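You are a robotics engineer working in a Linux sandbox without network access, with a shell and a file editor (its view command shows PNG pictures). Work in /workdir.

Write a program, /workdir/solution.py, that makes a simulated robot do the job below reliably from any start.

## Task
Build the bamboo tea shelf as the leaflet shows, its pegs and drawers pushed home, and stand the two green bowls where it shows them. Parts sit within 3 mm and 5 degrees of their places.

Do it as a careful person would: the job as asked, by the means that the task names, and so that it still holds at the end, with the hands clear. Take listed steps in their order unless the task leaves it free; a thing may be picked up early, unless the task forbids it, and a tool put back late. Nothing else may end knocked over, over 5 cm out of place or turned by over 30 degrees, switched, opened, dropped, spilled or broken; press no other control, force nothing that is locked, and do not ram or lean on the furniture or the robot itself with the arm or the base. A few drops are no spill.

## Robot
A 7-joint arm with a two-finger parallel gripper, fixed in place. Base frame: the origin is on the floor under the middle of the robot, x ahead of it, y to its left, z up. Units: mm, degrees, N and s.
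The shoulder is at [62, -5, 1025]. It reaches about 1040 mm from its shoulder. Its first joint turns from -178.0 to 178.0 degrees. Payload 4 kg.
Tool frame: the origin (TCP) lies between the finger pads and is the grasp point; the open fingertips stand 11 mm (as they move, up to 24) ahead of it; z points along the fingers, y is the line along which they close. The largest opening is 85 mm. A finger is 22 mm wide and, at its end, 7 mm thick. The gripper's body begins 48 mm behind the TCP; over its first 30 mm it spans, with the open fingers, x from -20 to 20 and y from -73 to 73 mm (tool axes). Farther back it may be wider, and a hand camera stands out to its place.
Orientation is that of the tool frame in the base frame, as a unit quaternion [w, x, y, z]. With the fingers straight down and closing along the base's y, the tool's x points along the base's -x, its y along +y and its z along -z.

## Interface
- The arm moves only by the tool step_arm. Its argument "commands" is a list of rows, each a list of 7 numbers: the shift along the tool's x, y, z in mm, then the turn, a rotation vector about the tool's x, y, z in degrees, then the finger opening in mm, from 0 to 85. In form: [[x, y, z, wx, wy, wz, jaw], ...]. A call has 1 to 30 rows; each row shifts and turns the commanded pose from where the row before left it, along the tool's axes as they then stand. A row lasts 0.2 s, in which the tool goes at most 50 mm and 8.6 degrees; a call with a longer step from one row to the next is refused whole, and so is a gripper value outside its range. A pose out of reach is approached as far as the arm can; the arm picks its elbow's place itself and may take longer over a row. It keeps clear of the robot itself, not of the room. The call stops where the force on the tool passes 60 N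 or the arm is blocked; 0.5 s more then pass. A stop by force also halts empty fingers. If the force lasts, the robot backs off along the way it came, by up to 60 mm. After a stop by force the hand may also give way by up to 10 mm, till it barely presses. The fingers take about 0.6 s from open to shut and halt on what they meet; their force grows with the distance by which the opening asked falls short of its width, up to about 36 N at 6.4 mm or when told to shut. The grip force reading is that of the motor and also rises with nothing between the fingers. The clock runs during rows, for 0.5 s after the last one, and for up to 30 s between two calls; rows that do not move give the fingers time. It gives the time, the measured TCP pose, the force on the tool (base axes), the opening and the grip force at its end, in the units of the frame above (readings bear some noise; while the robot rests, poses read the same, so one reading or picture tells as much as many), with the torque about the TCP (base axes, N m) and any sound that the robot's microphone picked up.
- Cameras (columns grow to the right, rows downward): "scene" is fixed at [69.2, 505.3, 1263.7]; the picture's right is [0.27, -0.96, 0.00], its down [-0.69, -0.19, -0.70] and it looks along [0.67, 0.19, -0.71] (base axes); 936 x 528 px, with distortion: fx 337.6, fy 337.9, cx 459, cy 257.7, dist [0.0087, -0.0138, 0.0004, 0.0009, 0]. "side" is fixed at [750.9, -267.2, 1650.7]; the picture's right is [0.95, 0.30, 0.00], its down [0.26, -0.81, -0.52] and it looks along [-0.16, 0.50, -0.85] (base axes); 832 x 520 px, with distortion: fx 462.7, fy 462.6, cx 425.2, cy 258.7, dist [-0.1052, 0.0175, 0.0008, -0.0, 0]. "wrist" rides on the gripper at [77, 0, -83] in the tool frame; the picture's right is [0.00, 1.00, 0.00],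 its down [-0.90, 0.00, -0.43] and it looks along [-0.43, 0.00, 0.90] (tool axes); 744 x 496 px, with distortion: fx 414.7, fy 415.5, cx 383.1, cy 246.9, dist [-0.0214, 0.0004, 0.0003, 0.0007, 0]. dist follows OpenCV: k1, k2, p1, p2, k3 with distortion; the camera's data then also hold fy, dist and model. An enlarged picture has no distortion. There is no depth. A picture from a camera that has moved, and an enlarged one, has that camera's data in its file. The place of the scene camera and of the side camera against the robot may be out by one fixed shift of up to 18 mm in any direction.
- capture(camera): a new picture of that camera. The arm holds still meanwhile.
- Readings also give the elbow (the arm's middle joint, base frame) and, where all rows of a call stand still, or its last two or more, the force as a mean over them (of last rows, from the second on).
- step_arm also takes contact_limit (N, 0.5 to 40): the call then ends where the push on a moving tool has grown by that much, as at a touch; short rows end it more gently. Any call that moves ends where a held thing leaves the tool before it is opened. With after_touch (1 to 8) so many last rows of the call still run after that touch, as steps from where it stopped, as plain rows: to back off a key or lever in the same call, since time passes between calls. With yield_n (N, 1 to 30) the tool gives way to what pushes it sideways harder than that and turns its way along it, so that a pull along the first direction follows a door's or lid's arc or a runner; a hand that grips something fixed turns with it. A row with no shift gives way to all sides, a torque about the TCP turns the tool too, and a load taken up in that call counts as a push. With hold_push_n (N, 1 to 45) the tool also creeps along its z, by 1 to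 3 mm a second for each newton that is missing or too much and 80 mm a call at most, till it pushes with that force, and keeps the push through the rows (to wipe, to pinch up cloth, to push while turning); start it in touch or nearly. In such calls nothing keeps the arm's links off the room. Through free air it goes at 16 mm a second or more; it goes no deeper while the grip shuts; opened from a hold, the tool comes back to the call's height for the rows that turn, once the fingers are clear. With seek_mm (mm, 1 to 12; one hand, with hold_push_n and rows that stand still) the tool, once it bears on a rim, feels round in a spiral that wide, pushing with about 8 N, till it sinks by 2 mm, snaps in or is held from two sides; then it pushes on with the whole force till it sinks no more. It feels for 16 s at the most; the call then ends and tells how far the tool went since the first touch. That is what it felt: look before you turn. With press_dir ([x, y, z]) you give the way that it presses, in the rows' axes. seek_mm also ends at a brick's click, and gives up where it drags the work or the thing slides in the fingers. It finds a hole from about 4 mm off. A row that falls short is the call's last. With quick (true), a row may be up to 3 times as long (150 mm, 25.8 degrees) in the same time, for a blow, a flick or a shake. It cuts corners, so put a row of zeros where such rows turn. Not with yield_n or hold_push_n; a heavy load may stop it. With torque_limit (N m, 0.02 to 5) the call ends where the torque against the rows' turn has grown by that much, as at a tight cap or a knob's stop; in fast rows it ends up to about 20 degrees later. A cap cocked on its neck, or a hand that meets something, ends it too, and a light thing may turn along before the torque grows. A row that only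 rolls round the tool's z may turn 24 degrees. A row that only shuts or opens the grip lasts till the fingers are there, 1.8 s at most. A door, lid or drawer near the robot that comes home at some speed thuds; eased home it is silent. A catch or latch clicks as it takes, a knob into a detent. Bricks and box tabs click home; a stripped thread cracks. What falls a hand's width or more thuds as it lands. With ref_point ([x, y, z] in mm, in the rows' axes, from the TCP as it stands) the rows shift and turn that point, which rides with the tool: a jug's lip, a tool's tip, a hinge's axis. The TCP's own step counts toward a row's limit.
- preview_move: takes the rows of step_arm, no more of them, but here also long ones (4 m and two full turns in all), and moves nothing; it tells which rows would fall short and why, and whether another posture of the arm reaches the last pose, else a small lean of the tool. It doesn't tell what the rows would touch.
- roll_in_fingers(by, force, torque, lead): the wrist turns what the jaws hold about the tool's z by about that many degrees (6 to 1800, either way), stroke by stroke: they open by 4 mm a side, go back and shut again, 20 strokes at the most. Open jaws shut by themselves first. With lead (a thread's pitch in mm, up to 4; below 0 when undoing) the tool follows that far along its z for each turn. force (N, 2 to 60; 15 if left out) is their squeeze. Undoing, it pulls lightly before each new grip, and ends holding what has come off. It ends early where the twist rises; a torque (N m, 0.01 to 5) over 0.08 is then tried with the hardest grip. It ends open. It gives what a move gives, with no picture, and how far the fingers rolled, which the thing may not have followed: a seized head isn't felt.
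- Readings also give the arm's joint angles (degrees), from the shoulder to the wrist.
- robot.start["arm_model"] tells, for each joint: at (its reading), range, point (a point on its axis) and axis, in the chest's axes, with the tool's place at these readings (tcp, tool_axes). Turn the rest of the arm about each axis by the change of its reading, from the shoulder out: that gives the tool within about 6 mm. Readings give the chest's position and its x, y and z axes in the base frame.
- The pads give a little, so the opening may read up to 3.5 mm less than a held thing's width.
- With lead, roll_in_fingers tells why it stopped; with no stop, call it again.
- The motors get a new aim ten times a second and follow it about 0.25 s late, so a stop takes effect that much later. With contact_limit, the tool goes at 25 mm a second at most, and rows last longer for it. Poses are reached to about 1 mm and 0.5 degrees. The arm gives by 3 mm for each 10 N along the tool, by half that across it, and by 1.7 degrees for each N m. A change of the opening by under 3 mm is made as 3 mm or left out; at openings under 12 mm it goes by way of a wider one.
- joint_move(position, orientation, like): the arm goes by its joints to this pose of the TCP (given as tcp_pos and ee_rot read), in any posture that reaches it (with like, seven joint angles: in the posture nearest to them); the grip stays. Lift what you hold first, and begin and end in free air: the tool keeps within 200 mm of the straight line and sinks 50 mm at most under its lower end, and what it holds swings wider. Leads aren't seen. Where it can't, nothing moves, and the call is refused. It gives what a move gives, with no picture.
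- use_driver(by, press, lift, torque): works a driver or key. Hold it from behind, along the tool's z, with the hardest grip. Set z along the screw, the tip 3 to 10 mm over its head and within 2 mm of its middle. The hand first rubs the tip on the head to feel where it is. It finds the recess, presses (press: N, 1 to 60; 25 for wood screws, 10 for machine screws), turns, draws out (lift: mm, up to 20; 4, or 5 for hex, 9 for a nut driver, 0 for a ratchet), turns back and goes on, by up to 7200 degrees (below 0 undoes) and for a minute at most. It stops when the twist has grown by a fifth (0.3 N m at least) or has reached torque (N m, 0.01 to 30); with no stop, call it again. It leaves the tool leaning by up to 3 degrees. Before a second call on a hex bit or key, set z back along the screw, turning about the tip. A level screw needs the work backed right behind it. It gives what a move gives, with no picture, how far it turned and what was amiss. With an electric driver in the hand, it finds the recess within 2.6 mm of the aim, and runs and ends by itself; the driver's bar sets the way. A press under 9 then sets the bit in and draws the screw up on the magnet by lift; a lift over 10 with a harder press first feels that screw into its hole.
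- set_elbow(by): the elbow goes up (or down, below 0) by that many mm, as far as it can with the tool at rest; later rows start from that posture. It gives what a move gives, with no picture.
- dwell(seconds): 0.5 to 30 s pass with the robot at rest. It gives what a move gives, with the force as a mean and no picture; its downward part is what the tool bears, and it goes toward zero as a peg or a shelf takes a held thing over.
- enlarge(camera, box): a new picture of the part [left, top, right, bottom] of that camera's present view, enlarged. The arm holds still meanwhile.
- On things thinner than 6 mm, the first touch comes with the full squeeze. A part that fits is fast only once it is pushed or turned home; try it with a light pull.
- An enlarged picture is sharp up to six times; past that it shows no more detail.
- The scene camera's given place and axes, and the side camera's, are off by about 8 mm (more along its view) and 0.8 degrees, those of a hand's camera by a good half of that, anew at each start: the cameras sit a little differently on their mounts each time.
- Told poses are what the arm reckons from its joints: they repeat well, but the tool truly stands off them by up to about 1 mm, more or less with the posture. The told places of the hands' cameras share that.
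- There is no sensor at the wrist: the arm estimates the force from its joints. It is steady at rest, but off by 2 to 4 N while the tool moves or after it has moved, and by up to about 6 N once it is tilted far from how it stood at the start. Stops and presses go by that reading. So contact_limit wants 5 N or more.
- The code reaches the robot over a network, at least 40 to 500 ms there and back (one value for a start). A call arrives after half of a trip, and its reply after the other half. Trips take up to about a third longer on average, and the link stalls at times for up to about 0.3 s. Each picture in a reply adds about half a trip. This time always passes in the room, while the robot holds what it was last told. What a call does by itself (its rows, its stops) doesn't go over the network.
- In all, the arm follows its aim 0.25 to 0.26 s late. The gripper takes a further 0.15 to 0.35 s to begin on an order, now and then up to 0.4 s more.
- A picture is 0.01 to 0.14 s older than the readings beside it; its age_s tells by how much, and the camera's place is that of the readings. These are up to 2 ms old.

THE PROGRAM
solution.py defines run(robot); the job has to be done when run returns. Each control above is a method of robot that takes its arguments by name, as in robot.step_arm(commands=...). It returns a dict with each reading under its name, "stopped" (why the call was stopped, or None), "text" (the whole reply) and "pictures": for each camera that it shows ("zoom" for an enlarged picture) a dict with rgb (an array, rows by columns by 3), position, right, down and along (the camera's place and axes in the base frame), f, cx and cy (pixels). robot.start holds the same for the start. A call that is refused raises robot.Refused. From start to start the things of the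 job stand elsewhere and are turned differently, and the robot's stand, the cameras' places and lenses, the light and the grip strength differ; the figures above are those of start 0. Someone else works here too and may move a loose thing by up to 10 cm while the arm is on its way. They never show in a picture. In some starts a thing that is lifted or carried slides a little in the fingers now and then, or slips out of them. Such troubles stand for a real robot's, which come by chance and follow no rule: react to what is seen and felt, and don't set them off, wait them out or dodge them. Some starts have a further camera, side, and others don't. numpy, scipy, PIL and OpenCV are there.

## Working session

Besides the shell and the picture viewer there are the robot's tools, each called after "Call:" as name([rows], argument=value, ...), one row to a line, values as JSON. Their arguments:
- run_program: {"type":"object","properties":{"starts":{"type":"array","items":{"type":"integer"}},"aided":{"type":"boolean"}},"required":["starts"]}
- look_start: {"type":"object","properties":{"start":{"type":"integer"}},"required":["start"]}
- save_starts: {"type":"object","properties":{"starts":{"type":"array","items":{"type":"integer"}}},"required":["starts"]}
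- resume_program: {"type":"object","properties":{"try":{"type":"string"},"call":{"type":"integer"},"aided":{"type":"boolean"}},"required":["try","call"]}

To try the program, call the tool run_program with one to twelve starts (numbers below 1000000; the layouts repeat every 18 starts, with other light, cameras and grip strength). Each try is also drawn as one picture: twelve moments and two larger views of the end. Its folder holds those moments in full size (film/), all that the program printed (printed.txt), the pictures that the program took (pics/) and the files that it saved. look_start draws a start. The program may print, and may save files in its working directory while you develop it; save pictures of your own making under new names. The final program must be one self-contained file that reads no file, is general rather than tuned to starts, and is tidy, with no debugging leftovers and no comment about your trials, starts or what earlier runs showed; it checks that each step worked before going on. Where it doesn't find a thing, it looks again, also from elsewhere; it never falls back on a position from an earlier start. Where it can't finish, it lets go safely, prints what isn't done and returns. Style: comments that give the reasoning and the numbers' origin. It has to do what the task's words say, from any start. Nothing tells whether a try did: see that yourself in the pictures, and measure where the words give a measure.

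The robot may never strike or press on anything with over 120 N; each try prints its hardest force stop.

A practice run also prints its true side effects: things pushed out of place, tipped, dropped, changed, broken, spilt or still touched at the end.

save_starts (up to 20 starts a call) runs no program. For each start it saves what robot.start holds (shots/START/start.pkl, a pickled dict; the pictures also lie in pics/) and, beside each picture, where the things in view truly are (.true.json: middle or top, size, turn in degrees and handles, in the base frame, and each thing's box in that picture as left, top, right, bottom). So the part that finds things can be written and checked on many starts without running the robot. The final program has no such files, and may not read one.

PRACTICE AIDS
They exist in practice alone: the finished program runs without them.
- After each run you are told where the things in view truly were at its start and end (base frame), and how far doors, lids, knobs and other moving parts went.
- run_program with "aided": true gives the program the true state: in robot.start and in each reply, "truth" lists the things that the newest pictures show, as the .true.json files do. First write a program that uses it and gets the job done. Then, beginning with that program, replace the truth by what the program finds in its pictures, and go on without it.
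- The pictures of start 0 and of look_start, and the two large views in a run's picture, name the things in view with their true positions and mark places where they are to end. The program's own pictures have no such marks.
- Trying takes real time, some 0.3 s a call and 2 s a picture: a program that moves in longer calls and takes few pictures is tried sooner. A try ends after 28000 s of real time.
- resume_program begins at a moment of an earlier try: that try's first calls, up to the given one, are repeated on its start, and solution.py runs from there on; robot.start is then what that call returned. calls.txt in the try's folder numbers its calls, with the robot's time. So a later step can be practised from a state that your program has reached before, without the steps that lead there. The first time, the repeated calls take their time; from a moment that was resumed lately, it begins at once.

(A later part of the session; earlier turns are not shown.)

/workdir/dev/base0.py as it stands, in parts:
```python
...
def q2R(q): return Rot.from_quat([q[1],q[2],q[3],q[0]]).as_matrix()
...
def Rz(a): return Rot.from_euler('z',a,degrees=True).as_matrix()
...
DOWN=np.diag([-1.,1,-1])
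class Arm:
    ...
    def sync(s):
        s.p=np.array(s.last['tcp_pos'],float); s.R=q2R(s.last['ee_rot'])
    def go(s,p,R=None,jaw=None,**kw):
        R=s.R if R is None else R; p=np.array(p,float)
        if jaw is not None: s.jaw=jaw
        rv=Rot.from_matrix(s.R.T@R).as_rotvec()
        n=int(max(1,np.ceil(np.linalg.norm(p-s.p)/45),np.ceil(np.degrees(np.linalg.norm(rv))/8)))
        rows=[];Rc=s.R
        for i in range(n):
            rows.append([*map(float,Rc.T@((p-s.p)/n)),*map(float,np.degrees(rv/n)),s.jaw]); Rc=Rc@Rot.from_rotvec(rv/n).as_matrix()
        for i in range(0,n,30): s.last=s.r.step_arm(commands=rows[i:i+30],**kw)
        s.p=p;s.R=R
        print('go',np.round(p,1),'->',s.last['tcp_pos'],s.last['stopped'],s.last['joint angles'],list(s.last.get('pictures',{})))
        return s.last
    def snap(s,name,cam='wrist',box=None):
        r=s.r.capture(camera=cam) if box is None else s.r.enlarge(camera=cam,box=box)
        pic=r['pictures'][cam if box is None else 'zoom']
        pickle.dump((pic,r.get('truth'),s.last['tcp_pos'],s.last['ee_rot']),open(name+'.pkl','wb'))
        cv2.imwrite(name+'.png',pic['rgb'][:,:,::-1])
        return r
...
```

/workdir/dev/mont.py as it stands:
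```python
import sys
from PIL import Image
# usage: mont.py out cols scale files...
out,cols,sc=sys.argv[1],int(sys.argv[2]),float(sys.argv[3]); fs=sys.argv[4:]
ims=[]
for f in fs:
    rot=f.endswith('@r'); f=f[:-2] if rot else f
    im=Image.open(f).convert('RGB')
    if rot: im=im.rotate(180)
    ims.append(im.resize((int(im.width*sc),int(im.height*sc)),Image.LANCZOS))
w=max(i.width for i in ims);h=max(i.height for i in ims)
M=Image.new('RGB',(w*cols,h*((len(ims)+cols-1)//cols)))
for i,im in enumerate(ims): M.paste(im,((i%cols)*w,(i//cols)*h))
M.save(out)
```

View /tmp/a.png

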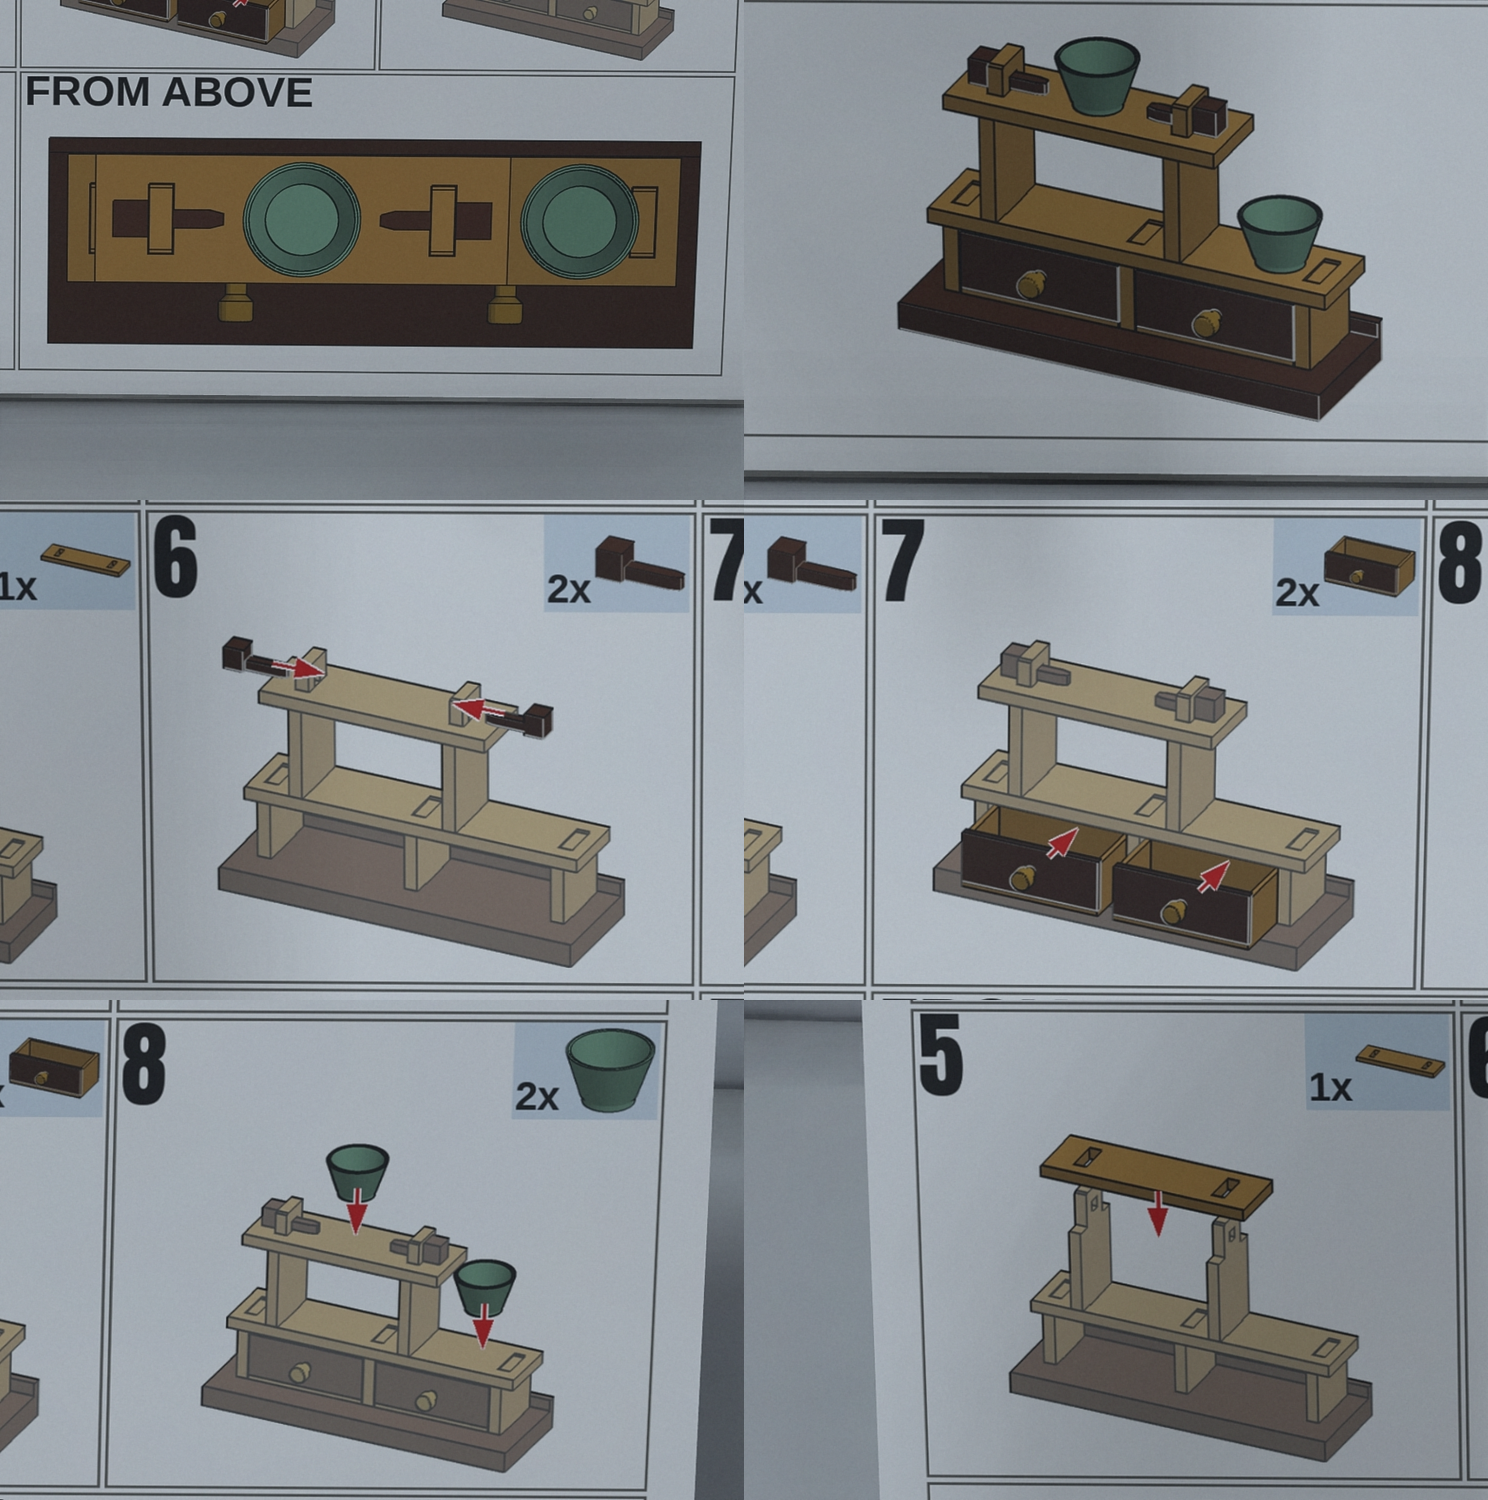

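View /tmp/b.png

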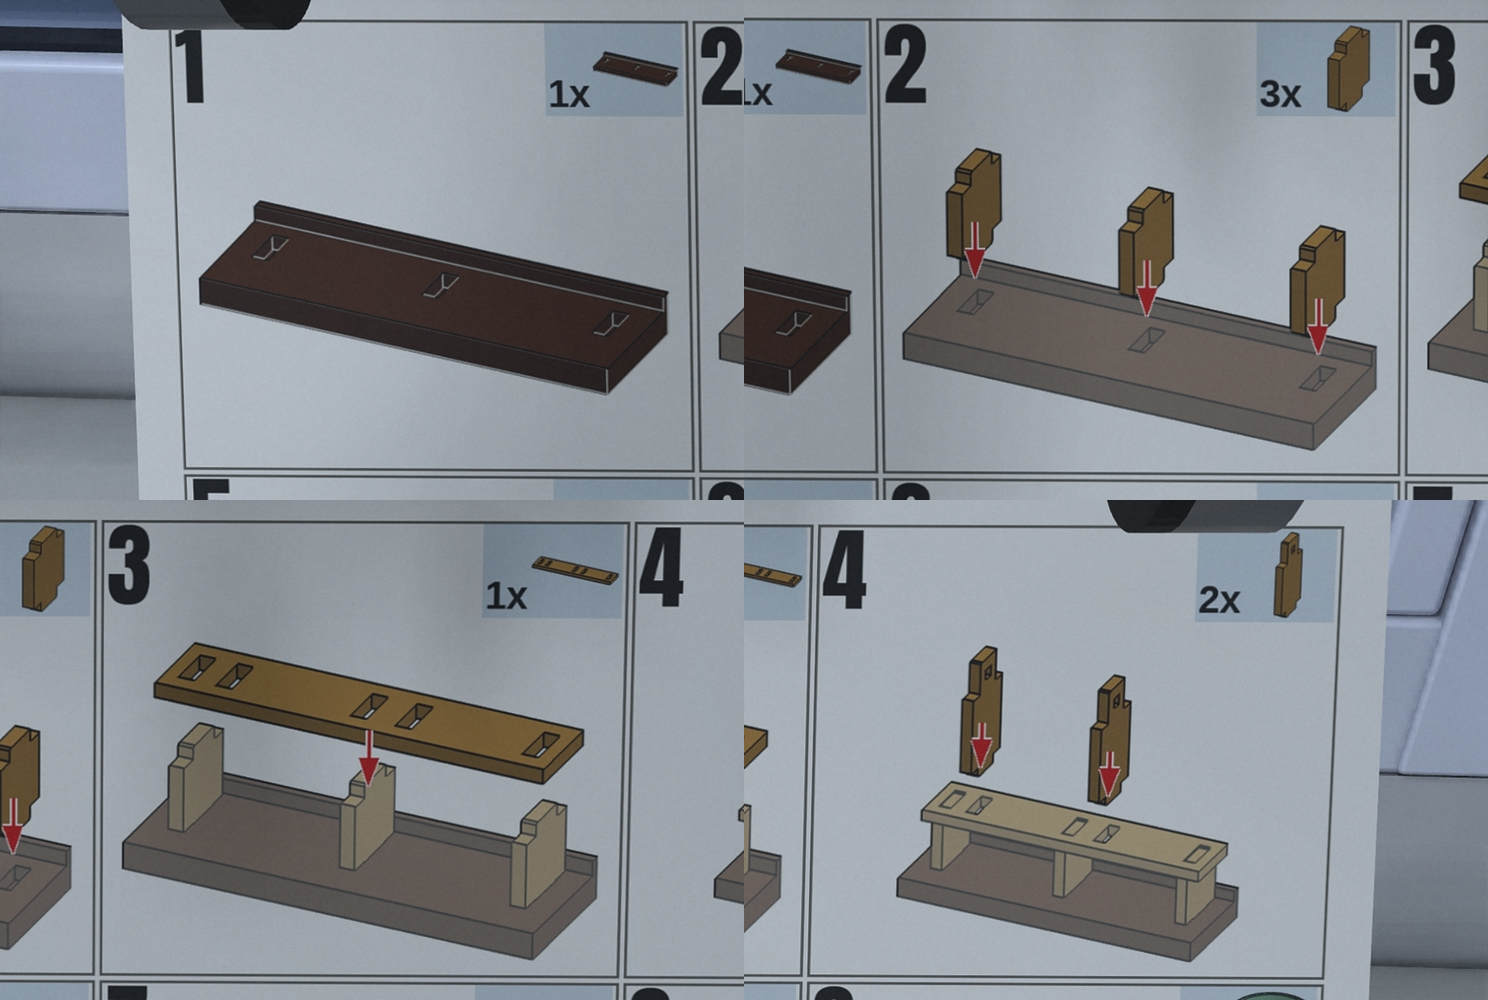

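View /tmp/c.png

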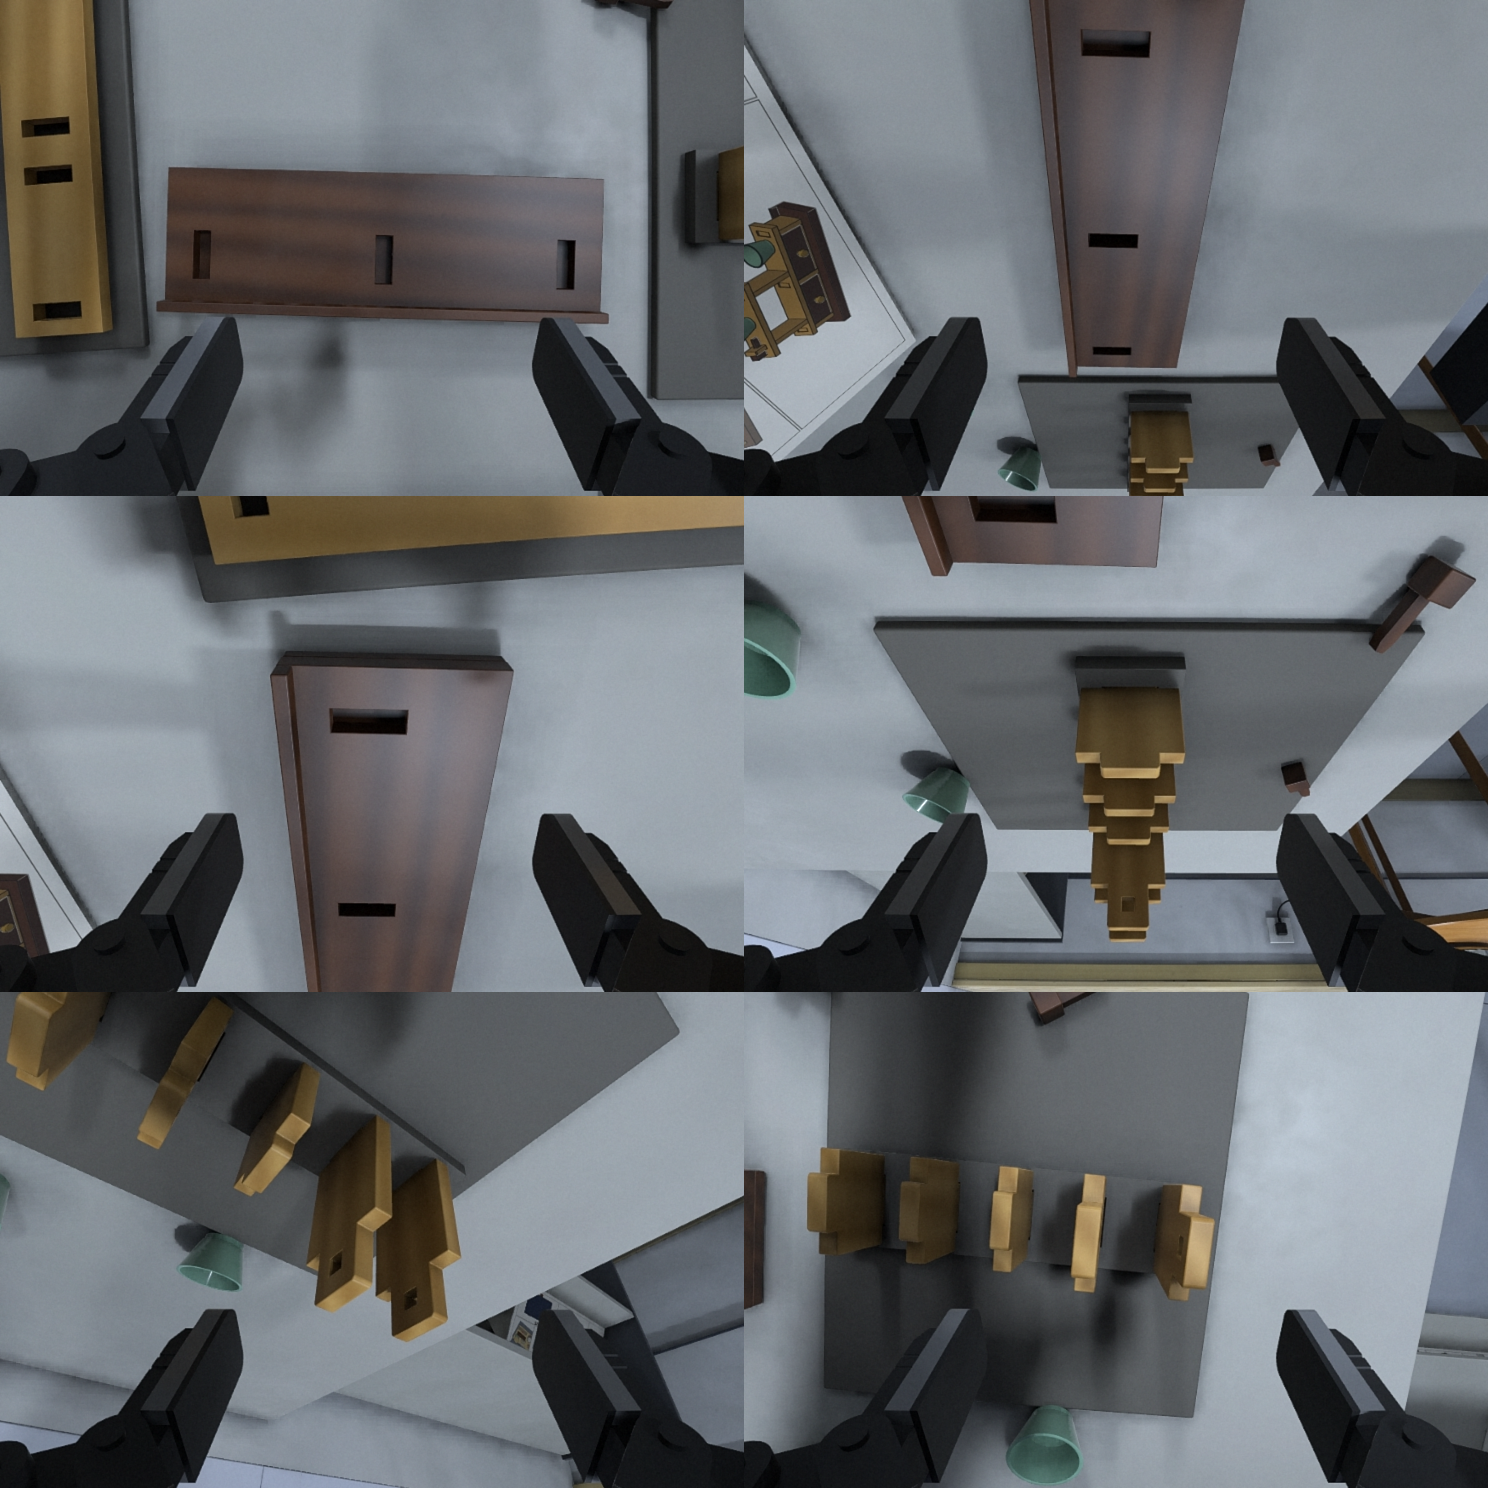

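```bash
cd /workdir; python3 - <<'E'
s=open('dev/base0.py').read()
s=s.replace("        R=s.R if R is None else R; p=np.array(p,float)\n","        R=s.R if R is None else R; p=np.array(p,float); s.sync()\n")
s=s.replace("print('go',np.round(p,1),'->',s.last['tcp_pos'],s.last['stopped'],s.last['joint angles'],list(s.last.get('pictures',{})))","print('go',np.round(p,1),'->',s.last['tcp_pos'],np.round(np.degrees(Rot.from_matrix(R.T@q2R(s.last['ee_rot'])).as_rotvec()),2),s.last['stopped'],s.last['joint angles'],s.last['contact_force'])")
open('dev/base0.py','w').write(s)
E
cat dev/base0.py > solution.py; cat >> solution.py <<'E'
def run(robot):
    a=Arm(robot)
    def st(rows,**kw):
        r=robot.step_arm(commands=rows,**kw); a.last=r
        print('  ',rows[0],len(rows),kw,r['tcp_pos'],r['ee_rot'],r['contact_force'],r['wrist_torque'],r['finger_gap'],r['gripper_force'],r['stopped'],r['time_s']); return r
    r=robot.preview_move(commands=[[0,0,100,0,0,0,85],[-600,0,0,0,0,0,85]]); print({k:v for k,v in r.items()})
    r=robot.preview_move(commands=[[0,0,100,0,0,-180,85]]); print({k:v for k,v in r.items()})
    r=robot.preview_move(commands=[[0,0,100,0,0,100,85]]); print({k:v for k,v in r.items()})
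    a.go([400,-40,950],Rz(90)@DOWN)
    a.go([400,-40,850],Rz(180)@DOWN)
    for i in range(3): st([[0,0,0,0,0,0,85]])
    for i in range(6): st([[0.3,0,0,0,0,0,85]])
    for i in range(6): st([[-0.3,0,0,0,0,0,85]])
    for i in range(5): st([[0,0.3,0,0,0,0,85]])
    for i in range(5): st([[0,-0.3,0,0,0,0,85]])
    for i in range(5): st([[0,0,0,0,0,0.15,85]])
    for i in range(5): st([[0,0,0,0,0,-0.15,85]])
    for i in range(3): a.go([400,-40,850],Rz(180)@DOWN)
    for jaw in (85,70,56,40,25,15,0):
        a.go([390,-40,765],Rz(180)@DOWN,jaw=jaw)
        st([[0,0,0,0,0,0,jaw]]*3)
        r=st([[0,0,2,0,0,0,jaw]]*14,contact_limit=6)
        if jaw==85: print(r['text'])
        st([[0,0,0,0,0,0,jaw]]*2)
        st([[0,0,-1,0,0,0,jaw]])
        st([[0,0,-1,0,0,0,jaw]])
        st([[0,0,-5,0,0,0,jaw]])
    a.go([390,-40,900],Rz(180)@DOWN,jaw=85)
    for jaw in (85,70,56,50,40,25,16,10,4,0):
        st([[0,0,0,0,0,0,jaw]]); a.snap(f'fing{jaw}')
        if jaw in (85,40,0): a.snap(f'fing_side{jaw}','side'); a.snap(f'fing_scene{jaw}','scene')
E
```

```text
(no output)
```

Call:
run_program(starts=[1])

```text
start 1: the program ran to its end; ended at 128 s after 119 calls; force stops 0; side effects: none; picture: runs/004_start1/film.png
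truly, at the start (base frame, mm): shelf plinth middle [520.0, -42.0, 745.0], turned -91.0 degrees; short upright middle [488.0, 270.0, 770.0], turned -90.0 degrees; short upright middle [488.0, 224.0, 770.0], turned -90.0 degrees; short upright middle [488.0, 178.0, 770.0], turned -90.0 degrees; tall upright middle [488.0, 362.0, 793.0], turned -90.0 degrees; tall upright middle [488.0, 316.0, 793.0], turned -90.0 degrees; long shelf board middle [448.0, -254.0, 751.0], turned 4.0 degrees; short shelf board middle [409.0, -345.0, 751.0], turned 4.0 degrees; locking peg middle [350.0, 288.0, 746.0], turned 122.0 degrees; small tea drawer middle [390.0, -481.0, 759.0], turned 92.0 degrees; locking peg middle [352.0, 124.0, 743.0], turned 71.0 degrees; small tea drawer middle [596.0, -454.0, 759.0], turned 101.0 degrees; celadon tea bowl middle [639.0, 299.0, 750.0], turned -14.0 degrees; celadon tea bowl middle [683.0, 143.0, 746.0], turned 22.0 degrees; second shelf parts board middle [454.0, -345.0, 738.0], turned -86.0 degrees; shelf leaflet middle [805.0, -125.0, 863.0], turned -87.0 degrees
truly, at the end (base frame, mm): shelf plinth middle [520.0, -42.0, 745.0], turned -91.0 degrees; short upright middle [488.0, 270.0, 770.0], turned -90.0 degrees; short upright middle [488.0, 224.0, 770.0], turned -90.0 degrees; short upright middle [488.0, 178.0, 770.0], turned -90.0 degrees; tall upright middle [488.0, 362.0, 793.0], turned -90.0 degrees; tall upright middle [488.0, 316.0, 793.0], turned -90.0 degrees; long shelf board middle [448.0, -254.0, 751.0], turned 4.0 degrees; short shelf board middle [409.0, -345.0, 751.0], turned 4.0 degrees; locking peg middle [350.0, 288.0, 746.0], turned 122.0 degrees; small tea drawer middle [390.0, -481.0, 759.0], turned 92.0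 degrees; locking peg middle [352.0, 124.0, 743.0], turned 71.0 degrees; small tea drawer middle [596.0, -454.0, 759.0], turned 101.0 degrees; celadon tea bowl middle [639.0, 299.0, 750.0], turned -14.0 degrees; celadon tea bowl middle [683.0, 143.0, 746.0], turned 22.0 degrees; second shelf parts board middle [454.0, -345.0, 738.0], turned -86.0 degrees; first shelf parts board middle [478.0, 270.0, 739.0], turned -90.0 degrees
, 34.6, -7.2, 127.8, 13.9, 18.4, -7.0] [0.8, -0.4, -0.4]
   [0, 0, 0, 0, 0, 0, 0] 3 {} [389.9, -39.8, 764.3] [0.003, 1.0, 0.0, -0.001] [0.6, -0.2, -0.3] [0.15, 0.15, -0.14] 0.0 19.5 None 101.5
   [0, 0, 2, 0, 0, 0, 0] 14 {'contact_limit': 6} [389.9, -40.5, 753.5] [0.003, 1.0, 0.0, -0.001] [1.0, -0.6, 0.4] [0.16, 0.08, 0.1] 0.0 19.3 stopped in row 8: the force on the tool changed by as much as was asked; the commanded pose now lies on the row's line, as far along as the tool got 103.9
   [0, 0, 0, 0, 0, 0, 0] 2 {} [389.9, -40.6, 753.5] [0.003, 1.0, 0.0, -0.001] [0.6, -0.6, 0.3] [0.15, 0.05, 0.11] 0.0 19.3 None 105.0
   [0, 0, -1, 0, 0, 0, 0] 1 {} [389.9, -40.2, 754.9] [0.003, 1.0, 0.0, -0.001] [0.7, -0.5, 0.0] [0.14, 0.18, 0.02] 0.0 19.3 None 105.9
   [0, 0, -1, 0, 0, 0, 0] 1 {} [390.0, -40.0, 755.7] [0.003, 1.0, 0.0, -0.001] [0.6, -0.6, -0.5] [0.18, 0.25, 0.0] 0.0 18.9 None 106.8
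   [0, 0, -5, 0, 0, 0, 0] 1 {} [389.9, -40.2, 760.9] [0.003, 1.0, 0.0, 0.0] [0.6, -0.5, -0.9] [0.01, 0.1, 0.02] 0.0 19.0 None 107.8
go [390. -40. 900.] -> [390.3, -39.8, 899.8] [-0.   -0.46 -0.11] None [-19.1, 16.2, -14.8, 119.0, 5.8, 45.9, 0.9] [0.9, -1.5, 0.9]
   [0, 0, 0, 0, 0, 0, 85] 1 {} [390.3, -39.7, 899.6] [0.0, 1.0, 0.001, -0.004] [0.7, -1.6, 0.8] [0.28, 0.2, -0.1] 84.8 0.1 None 110.3
   [0, 0, 0, 0, 0, 0, 70] 1 {} [390.3, -39.7, 899.6] [0.0, 1.0, 0.001, -0.004] [0.9, -1.5, 1.0] [0.26, 0.22, -0.11] 70.0 0.1 None 112.7
   [0, 0, 0, 0, 0, 0, 56] 1 {} [390.3, -39.7, 899.6] [0.0, 1.0, 0.001, -0.004] [0.7, -1.7, 0.8] [0.29, 0.2, -0.1] 56.0 0.1 None 114.4
   [0, 0, 0, 0, 0, 0, 50] 1 {} [390.3, -39.7, 899.6] [0.0, 1.0, 0.001, -0.004] [0.8, -1.7, 0.8] [0.29, 0.21, -0.1] 50.0 0.1 None 116.1
   [0, 0, 0, 0, 0, 0, 40] 1 {} [390.3, -39.7, 899.6] [0.0, 1.0, 0.001, -0.004] [0.7, -1.6, 0.9] [0.27, 0.2, -0.1] 40.0 0.0 None 117.6
   [0, 0, 0, 0, 0, 0, 25] 1 {} [390.3, -39.7, 899.6] [0.0, 1.0, 0.001, -0.004] [0.8, -1.6, 0.9] [0.27, 0.21, -0.11] 24.8 0.1 None 120.0
   [0, 0, 0, 0, 0, 0, 16] 1 {} [390.3, -39.7, 899.6] [0.0, 1.0, 0.001, -0.004] [0.8, -1.5, 1.0] [0.26, 0.22, -0.1] 15.6 0.1 None 121.7
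   [0, 0, 0, 0, 0, 0, 10] 1 {} [390.3, -39.7, 899.6] [0.0, 1.0, 0.001, -0.004] [0.7, -1.5, 0.9] [0.26, 0.19, -0.1] 9.6 0.1 None 123.3
   [0, 0, 0, 0, 0, 0, 4] 1 {} [390.3, -39.7, 899.6] [0.0, 1.0, 0.001, -0.004] [0.7, -1.7, 1.0] [0.29, 0.2, -0.1] 3.2 0.1 None 124.8
   [0, 0, 0, 0, 0, 0, 0] 1 {} [390.3, -39.7, 899.6] [0.0, 1.0, 0.001, -0.004] [0.7, -1.5, 0.8] [0.27, 0.19, -0.1] 0.0 20.9 None 126.6
```

```bash
cd /workdir/runs/004_start1; cut -c1-330 printed.txt | sed 's/the force on the tool changed by as much as was asked; the commanded pose now lies on the row.s line, as far along as the tool got/TOUCH/' | head -96 | cut -c1-260; python3 ../../dev/mont.py /tmp/a.png 3 0.66 fing85.png fing56.png fing40.png fing16.png fing10.png fing0.png fing_side85.png fing_side0.png fing_scene85.png
```

```text
{'stopped': None, 'text': 'would fall short: row 2 (row 2: joint 4 at its end (1 is at the shoulder); short by 355.0 mm and 0.0 degrees; no clear posture reaches the last pose from here)', 'would fall short': 'row 2 (row 2: joint 4 at its end (1 is at the shou
{'stopped': None, 'text': 'every row is in reach', 'every row is in reach': '', 'pictures': {}}
{'stopped': None, 'text': 'would fall short: row 1 (row 1: joint 6, 7 at its end (1 is at the shoulder); short by 11.0 mm and 11.0 degrees; another posture of the arm reaches the last pose)', 'would fall short': 'row 1 (row 1: joint 6, 7 at its end (1 is at th
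go [400. -40. 950.] -> [400.0, -39.5, 949.5] [ 0.    0.16 -0.32] None [-3.3, 11.3, 4.1, 113.2, -0.8, 55.5, -82.0] [1.0, -1.1, -0.1]
go [400. -40. 850.] -> [399.3, -40.0, 850.0] [ 0.34 -0.11  0.11] None [-18.4, 23.1, -14.6, 121.6, 9.2, 36.4, -2.5] [0.2, 0.3, 0.0]
   [0, 0, 0, 0, 0, 0, 85] 1 {} [399.7, -39.7, 850.4] [-0.003, 1.0, -0.002, 0.0] [0.0, 0.4, -0.1] [-0.12, -0.03, 0.14] 85.2 0.0 None 7.9
   [0, 0, 0, 0, 0, 0, 85] 1 {} [399.6, -39.7, 850.3] [-0.003, 1.0, -0.002, 0.0] [0.1, 0.3, -0.2] [-0.11, -0.01, 0.14] 85.2 0.0 None 8.8
   [0, 0, 0, 0, 0, 0, 85] 1 {} [399.6, -39.7, 850.3] [-0.003, 1.0, -0.002, 0.0] [0.4, 0.3, -0.2] [-0.1, 0.02, 0.14] 85.2 0.0 None 9.7
   [0.3, 0, 0, 0, 0, 0, 85] 1 {} [399.6, -39.7, 850.3] [-0.003, 1.0, -0.002, 0.0] [0.2, 0.2, 0.0] [-0.09, 0.0, 0.14] 85.2 0.1 None 10.6
   [0.3, 0, 0, 0, 0, 0, 85] 1 {} [400.7, -40.2, 850.3] [-0.003, 1.0, -0.002, 0.0] [0.0, 0.6, -0.3] [-0.1, 0.09, -0.09] 85.2 0.0 None 11.5
   [0.3, 0, 0, 0, 0, 0, 85] 1 {} [400.7, -40.2, 850.3] [-0.003, 1.0, -0.002, 0.0] [0.3, 0.6, 0.0] [-0.11, 0.13, -0.09] 85.2 0.1 None 12.5
   [0.3, 0, 0, 0, 0, 0, 85] 1 {} [400.7, -40.2, 850.3] [-0.003, 1.0, -0.002, 0.0] [0.2, 0.6, -0.3] [-0.11, 0.11, -0.09] 85.2 0.0 None 13.4
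   [0.3, 0, 0, 0, 0, 0, 85] 1 {} [402.2, -39.8, 850.3] [-0.003, 1.0, -0.002, 0.0] [-0.2, 0.2, -0.3] [-0.11, -0.04, 0.02] 85.2 0.0 None 14.4
   [0.3, 0, 0, 0, 0, 0, 85] 1 {} [402.0, -39.8, 850.3] [-0.003, 1.0, -0.002, 0.0] [-0.3, 0.3, -0.1] [-0.11, -0.04, 0.02] 85.2 0.0 None 15.3
   [-0.3, 0, 0, 0, 0, 0, 85] 1 {} [402.0, -39.8, 850.3] [-0.003, 1.0, -0.002, 0.0] [0.0, 0.1, -0.2] [-0.09, -0.01, 0.02] 85.2 0.1 None 16.2
   [-0.3, 0, 0, 0, 0, 0, 85] 1 {} [402.0, -39.8, 850.3] [-0.003, 1.0, -0.002, 0.0] [-0.1, 0.3, -0.3] [-0.11, -0.02, 0.02] 85.2 0.0 None 17.1
   [-0.3, 0, 0, 0, 0, 0, 85] 1 {} [401.2, -39.2, 850.4] [-0.003, 1.0, -0.002, 0.0] [-0.1, 0.0, 0.0] [-0.01, -0.13, 0.14] 85.2 0.0 None 18.0
   [-0.3, 0, 0, 0, 0, 0, 85] 1 {} [400.4, -40.2, 850.5] [-0.003, 1.0, -0.003, 0.0] [-0.3, -0.1, -0.3] [0.19, -0.09, 0.07] 85.2 0.2 None 19.0
   [-0.3, 0, 0, 0, 0, 0, 85] 1 {} [400.5, -40.2, 850.6] [-0.003, 1.0, -0.002, 0.0] [-0.2, 0.0, -0.2] [0.18, -0.08, 0.07] 85.2 0.1 None 20.0
   [-0.3, 0, 0, 0, 0, 0, 85] 1 {} [399.9, -39.8, 850.6] [-0.003, 1.0, -0.002, 0.0] [-0.1, 0.0, 0.2] [0.02, -0.07, -0.15] 85.2 0.1 None 20.9
   [0, 0.3, 0, 0, 0, 0, 85] 1 {} [399.9, -39.9, 850.3] [-0.003, 1.0, -0.002, -0.001] [-0.2, 0.1, 0.3] [0.01, -0.09, -0.15] 85.2 0.1 None 21.8
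   [0, 0.3, 0, 0, 0, 0, 85] 1 {} [399.9, -39.9, 850.4] [-0.003, 1.0, -0.002, 0.0] [-0.1, 0.1, 0.2] [0.02, -0.07, -0.15] 85.2 0.0 None 22.7
   [0, 0.3, 0, 0, 0, 0, 85] 1 {} [399.4, -40.9, 850.3] [-0.003, 1.0, -0.002, 0.0] [-0.2, -0.1, 0.4] [0.08, 0.03, 0.0] 85.2 0.0 None 23.6
   [0, 0.3, 0, 0, 0, 0, 85] 1 {} [399.5, -40.8, 850.3] [-0.003, 1.0, -0.002, 0.0] [-0.2, 0.0, 0.2] [0.08, 0.03, 0.0] 85.2 0.0 None 24.6
   [0, 0.3, 0, 0, 0, 0, 85] 1 {} [400.4, -41.7, 850.2] [-0.003, 1.0, -0.002, 0.0] [-0.5, -0.4, 0.2] [0.12, -0.04, 0.04] 85.2 0.1 None 25.5
   [0, -0.3, 0, 0, 0, 0, 85] 1 {} [400.3, -41.6, 850.2] [-0.003, 1.0, -0.002, 0.0] [-0.5, -0.3, 0.3] [0.11, -0.04, 0.04] 85.2 0.0 None 26.4
   [0, -0.3, 0, 0, 0, 0, 85] 1 {} [400.3, -41.6, 850.2] [-0.003, 1.0, -0.002, 0.0] [-0.5, -0.2, 0.3] [0.11, -0.04, 0.04] 85.2 0.1 None 27.3
   [0, -0.3, 0, 0, 0, 0, 85] 1 {} [400.3, -40.2, 850.2] [-0.003, 1.0, -0.002, 0.0] [-1.0, -0.4, -0.1] [0.09, -0.01, -0.07] 85.2 0.0 None 28.2
   [0, -0.3, 0, 0, 0, 0, 85] 1 {} [400.2, -40.3, 850.0] [-0.003, 1.0, -0.002, -0.001] [-0.8, -0.3, 0.1] [0.07, 0.01, -0.07] 85.2 0.1 None 29.2
   [0, -0.3, 0, 0, 0, 0, 85] 1 {} [400.2, -40.3, 850.1] [-0.003, 1.0, -0.002, 0.0] [-0.7, -0.4, 0.2] [0.09, 0.03, -0.07] 85.2 0.0 None 30.1
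   [0, 0, 0, 0, 0, 0.15, 85] 1 {} [400.2, -40.3, 850.0] [-0.003, 1.0, -0.002, 0.0] [-0.7, -0.4, 0.1] [0.08, 0.04, -0.07] 85.2 0.0 None 31.1
   [0, 0, 0, 0, 0, 0.15, 85] 1 {} [400.2, -40.2, 850.0] [-0.003, 1.0, -0.006, 0.0] [-0.6, -0.4, 0.2] [0.06, -0.01, -0.05] 85.2 0.0 None 32.0
   [0, 0, 0, 0, 0, 0.15, 85] 1 {} [400.3, -40.3, 850.1] [-0.003, 1.0, -0.006, 0.0] [-0.6, -0.5, 0.4] [0.07, -0.01, -0.05] 85.2 0.1 None 32.9
   [0, 0, 0, 0, 0, 0.15, 85] 1 {} [400.2, -40.3, 850.0] [-0.003, 1.0, -0.006, 0.0] [-0.7, -0.2, 0.2] [0.04, -0.02, -0.05] 85.2 0.1 None 33.8
   [0, 0, 0, 0, 0, 0.15, 85] 1 {} [400.2, -40.2, 850.0] [-0.003, 1.0, -0.011, -0.001] [-0.4, -0.3, -0.1] [0.11, -0.02, 0.01] 85.2 0.1 None 34.7
   [0, 0, 0, 0, 0, -0.15, 85] 1 {} [400.2, -40.3, 850.1] [-0.003, 1.0, -0.011, 0.0] [-0.5, -0.2, 0.3] [0.1, -0.04, 0.01] 85.2 0.0 None 35.6
   [0, 0, 0, 0, 0, -0.15, 85] 1 {} [400.2, -40.3, 850.0] [-0.003, 1.0, -0.006, -0.001] [-0.6, -0.2, 0.2] [0.08, -0.05, -0.12] 85.2 0.0 None 36.6
   [0, 0, 0, 0, 0, -0.15, 85] 1 {} [400.2, -40.3, 850.0] [-0.003, 1.0, -0.006, -0.001] [-0.7, -0.3, 0.3] [0.08, -0.06, -0.12] 85.2 0.0 None 37.5
   [0, 0, 0, 0, 0, -0.15, 85] 1 {} [400.2, -40.3, 850.0] [-0.003, 1.0, -0.006, -0.001] [-1.0, -0.4, 0.0] [0.1, -0.11, -0.12] 85.2 0.0 None 38.4
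   [0, 0, 0, 0, 0, -0.15, 85] 1 {} [400.2, -40.3, 850.1] [-0.003, 1.0, -0.003, -0.001] [-0.7, 0.0, 0.0] [0.09, 0.03, -0.04] 85.2 0.1 None 39.4
go [400. -40. 850.] -> [399.7, -39.8, 850.2] [-0.34  0.11 -0.34] None [-17.5, 22.9, -14.1, 121.9, 9.9, 36.0, -3.2] [-0.7, 0.1, 0.5]
go [400. -40. 850.] -> [400.1, -40.0, 849.8] [0.34 0.34 0.34] None [-18.4, 23.0, -14.4, 122.0, 9.1, 35.7, -2.7] [-0.5, -0.2, 0.6]
go [400. -40. 850.] -> [399.7, -39.8, 849.7] [-0.34 -0.46 -0.23] None [-17.5, 23.3, -14.1, 121.4, 9.8, 36.8, -3.2] [-0.2, -0.3, 0.3]
go [390. -40. 765.] -> [390.3, -39.6, 765.3] [ 0.23 -0.34  0.34] None [-13.6, 34.6, -8.5, 127.4, 14.2, 19.2, -7.2] [0.9, -0.1, 1.4]
   [0, 0, 0, 0, 0, 0, 85] 3 {} [390.3, -39.4, 765.1] [-0.001, 1.0, -0.003, -0.002] [0.8, 0.0, 1.4] [0.12, 0.19, 0.1] 85.2 0.1 None 44.6
   [0, 0, 2, 0, 0, 0, 85] 14 {'contact_limit': 6} [390.8, -39.8, 740.8] [0.0, 1.0, -0.003, -0.002] [0.6, -0.2, 1.6] [-0.04, 0.18, 0.11] 85.2 0.1 stopped in row 14: TOUCH 48.4
time_s: 48.4
tcp_pos: [390.8, -39.8, 740.8]
ee_rot: [0.0, 1.0, -0.003, -0.002]
contact_force: [0.6, -0.2, 1.6]
wrist_torque: [-0.04, 0.18, 0.11]
finger_gap: 85.2
gripper_force: 0.1
joint angles: [-11.6, 38.5, -6.0, 128.0, 15.2, 14.4, -8.2]
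elbow: [315.0, -58.1, 1354.1]
joints allow a turn about the tool's z of: [250.0, -240.0]
chest position: [-0.0, 0.1, 1024.7]
chest axes: [[1.0, 0.0, 0.0], [0.0, 1.0, 0.0], [0.0, 0.0, 1.0]]
stopped in row 14: TOUCH
   [0, 0, 0, 0, 0, 0, 85] 2 {} [390.8, -39.8, 740.8] [-0.001, 1.0, -0.003, -0.002] [0.5, -0.1, 1.3] [-0.06, 0.17, 0.12] 85.2 0.0 None 49.6
   [0, 0, -1, 0, 0, 0, 85] 1 {} [390.8, -39.7, 741.8] [-0.001, 1.0, -0.003, -0.002] [0.8, -0.5, 0.7] [0.08, 0.23, 0.01] 85.2 0.0 None 50.6
   [0, 0, -1, 0, 0, 0, 85] 1 {} [390.7, -39.8, 742.9] [-0.001, 1.0, -0.003, -0.002] [0.8, -0.7, 0.3] [0.18, 0.23, -0.11] 85.2 0.1 None 51.5
   [0, 0, -5, 0, 0, 0, 85] 1 {} [391.0, -39.6, 748.0] [-0.001, 1.0, -0.003, -0.002] [1.3, -0.2, 0.3] [-0.04, 0.15, 0.01] 85.2 0.0 None 52.5
go [390. -40. 765.] -> [389.7, -40.4, 764.1] [ 0.34  0.46 -0.23] None [-13.8, 34.5, -8.3, 128.3, 14.5, 17.6, -6.7] [1.8, -0.3, -1.4]
   [0, 0, 0, 0, 0, 0, 70] 3 {} [389.6, -40.4, 764.0] [-0.003, 1.0, 0.002, 0.004] [1.8, -0.6, -1.3] [0.05, 0.16, 0.03] 70.4 0.0 None 55.2
   [0, 0, 2, 0, 0, 0, 70] 14 {'contact_limit': 6} [389.6, -40.1, 746.0] [0.0, 1.0, 0.001, 0.004] [1.5, -0.1, 0.7] [0.01, 0.27, 0.01] 70.4 0.3 stopped in row 12: TOUCH 58.4
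   [0, 0, 0, 0, 0, 0, 70] 2 {} [389.5, -40.1, 746.0] [0.0, 1.0, 0.002, 0.004] [1.5, -0.4, 0.4] [0.05, 0.28, 0.01] 70.4 0.4 None 59.5
   [0, 0, -1, 0, 0, 0, 70] 1 {} [389.2, -40.2, 747.0] [-0.001, 1.0, 0.002, 0.004] [1.6, -0.7, -1.4] [0.07, 0.39, 0.0] 70.4 0.1 None 60.4
   [0, 0, -1, 0, 0, 0, 70] 1 {} [389.2, -40.0, 748.0] [-0.001, 1.0, 0.002, 0.004] [1.7, -0.8, -1.4] [0.05, 0.21, 0.1] 70.4 0.2 None 61.3
   [0, 0, -5, 0, 0, 0, 70] 1 {} [389.3, -40.0, 752.6] [-0.001, 1.0, 0.002, 0.004] [1.8, -0.6, -1.0] [0.07, 0.2, -0.01] 70.4 0.0 None 62.2
go [390. -40. 765.] -> [390.0, -40.4, 764.8] [-0.11 -0.23 -0.23] None [-13.0, 34.6, -7.9, 127.6, 14.3, 18.8, -6.9] [1.4, -0.2, -0.8]
   [0, 0, 0, 0, 0, 0, 56] 3 {} [390.0, -40.4, 764.7] [0.001, 1.0, 0.002, -0.002] [1.3, -0.5, -0.9] [0.07, 0.2, 0.0] 56.4 0.1 None 65.0
   [0, 0, 2, 0, 0, 0, 56] 14 {'contact_limit': 6} [390.8, -40.0, 749.5] [0.0, 1.0, 0.002, -0.002] [-0.3, -0.8, 0.2] [0.09, -0.02, 0.09] 56.4 0.4 stopped in row 10: TOUCH 67.7
   [0, 0, 0, 0, 0, 0, 56] 2 {} [390.8, -40.0, 749.5] [0.0, 1.0, 0.002, -0.002] [-0.1, -0.8, -0.2] [0.09, 0.0, 0.09] 56.4 0.3 None 68.9
   [0, 0, -1, 0, 0, 0, 56] 1 {} [390.7, -39.8, 750.5] [0.001, 1.0, 0.002, -0.002] [-0.4, -0.9, -0.4] [0.21, -0.08, 0.05] 56.4 0.2 None 69.8
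   [0, 0, -1, 0, 0, 0, 56] 1 {} [390.8, -40.0, 751.7] [0.001, 1.0, 0.002, -0.002] [-0.5, -0.8, -0.5] [0.18, -0.07, -0.04] 56.4 0.0 None 70.7
   [0, 0, -5, 0, 0, 0, 56] 1 {} [390.4, -40.0, 755.9] [0.001, 1.0, 0.002, -0.002] [0.0, -0.3, -0.6] [0.15, 0.0, -0.05] 56.4 0.0 None 71.6
go [390. -40. 765.] -> [389.7, -40.1, 765.7] [-0.11 -0.23  0.34] None [-12.9, 34.5, -7.8, 127.6, 13.9, 18.9, -7.1] [0.1, -0.2, -0.5]
   [0, 0, 0, 0, 0, 0, 40] 3 {} [389.7, -40.1, 765.6] [0.001, 1.0, -0.003, -0.002] [0.0, 0.1, -0.6] [0.0, 0.01, -0.07] 40.4 0.0 None 74.4
   [0, 0, 2, 0, 0, 0, 40] 14 {'contact_limit': 6} [390.6, -39.6, 752.1] [0.0, 1.0, -0.003, 0.0] [1.0, -1.7, -0.4] [0.1, 0.16, 0.06] 40.4 0.0 stopped in row 10: TOUCH 77.1
   [0, 0, 0, 0, 0, 0, 40] 2 {} [390.3, -39.6, 752.1] [0.0, 1.0, -0.003, 0.0] [0.7, -1.5, -0.7] [0.09, 0.16, 0.07] 40.4 0.3 None 78.2
   [0, 0, -1, 0, 0, 0, 40] 1 {} [390.0, -39.6, 753.1] [0.0, 1.0, -0.003, -0.001] [0.2, -1.5, -1.1] [0.14, -0.01, 0.06] 40.4 0.1 None 79.1
   [0, 0, -1, 0, 0, 0, 40] 1 {} [389.9, -39.6, 754.3] [0.001, 1.0, -0.003, -0.001] [0.4, -1.2, -1.4] [0.2, 0.01, 0.06] 40.4 0.1 None 80.0
   [0, 0, -5, 0, 0, 0, 40] 1 {} [390.0, -40.3, 758.8] [0.001, 1.0, -0.003, 0.0] [0.8, -1.1, -1.8] [0.25, 0.06, -0.16] 40.4 0.0 None 80.9
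go [390. -40. 765.] -> [389.6, -40.4, 765.9] [ 0.23  0.11 -0.11] None [-13.4, 34.3, -8.1, 127.9, 13.9, 18.5, -6.5] [1.2, -0.8, -2.2]
   [0, 0, 0, 0, 0, 0, 25] 3 {} [389.5, -40.3, 765.8] [-0.002, 1.0, 0.001, 0.001] [1.2, -0.9, -2.2] [0.24, 0.25, -0.07] 25.2 0.1 None 83.7
   [0, 0, 2, 0, 0, 0, 25] 14 {'contact_limit': 6} [390.1, -39.6, 753.6] [-0.002, 1.0, 0.001, 0.001] [1.9, -0.7, -0.8] [0.1, 0.21, 0.01] 25.2 0.0 stopped in row 8: TOUCH 86.0
   [0, 0, 0, 0, 0, 0, 25] 2 {} [390.0, -39.7, 753.6] [-0.002, 1.0, 0.001, 0.001] [1.5, -0.6, -0.8] [0.08, 0.17, 0.01] 25.2 0.0 None 87.1
   [0, 0, -1, 0, 0, 0, 25] 1 {} [389.9, -39.6, 754.9] [-0.002, 1.0, 0.001, 0.001] [1.4, -0.3, -0.6] [-0.03, 0.19, 0.09] 25.2 0.1 None 88.0
   [0, 0, -1, 0, 0, 0, 25] 1 {} [389.9, -39.8, 755.6] [-0.002, 1.0, 0.001, 0.001] [1.3, 0.2, -0.5] [-0.01, 0.3, 0.0] 25.2 0.1 None 88.9
   [0, 0, -5, 0, 0, 0, 25] 1 {} [389.8, -39.9, 760.2] [-0.002, 1.0, 0.0, 0.002] [1.2, -0.2, -1.1] [-0.02, 0.22, -0.1] 25.2 0.0 None 89.8
go [390. -40. 765.] -> [389.8, -39.9, 764.9] [ 0.23  0.11 -0.  ] None [-13.2, 34.5, -8.0, 127.9, 13.9, 18.3, -6.5] [1.0, -0.2, -1.0]
   [0, 0, 0, 0, 0, 0, 15] 3 {} [389.8, -39.9, 764.9] [-0.002, 1.0, 0.0, 0.001] [1.0, -0.3, -0.9] [-0.04, 0.12, -0.04] 15.2 0.1 None 92.5
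   [0, 0, 2, 0, 0, 0, 15] 14 {'contact_limit': 6} [390.7, -39.6, 754.0] [-0.002, 1.0, 0.001, 0.001] [1.4, 0.2, 0.3] [0.0, 0.27, 0.01] 15.2 0.0 stopped in row 8: TOUCH 94.9
   [0, 0, 0, 0, 0, 0, 15] 2 {} [390.6, -39.7, 754.0] [-0.002, 1.0, 0.0, 0.001] [1.1, 0.0, 0.0] [0.01, 0.26, 0.02] 15.2 0.1 None 96.0
   [0, 0, -1, 0, 0, 0, 15] 1 {} [390.3, -39.8, 755.3] [-0.002, 1.0, 0.0, 0.001] [1.2, 0.3, -0.6] [-0.06, 0.31, 0.1] 15.2 0.0 None 96.9
```

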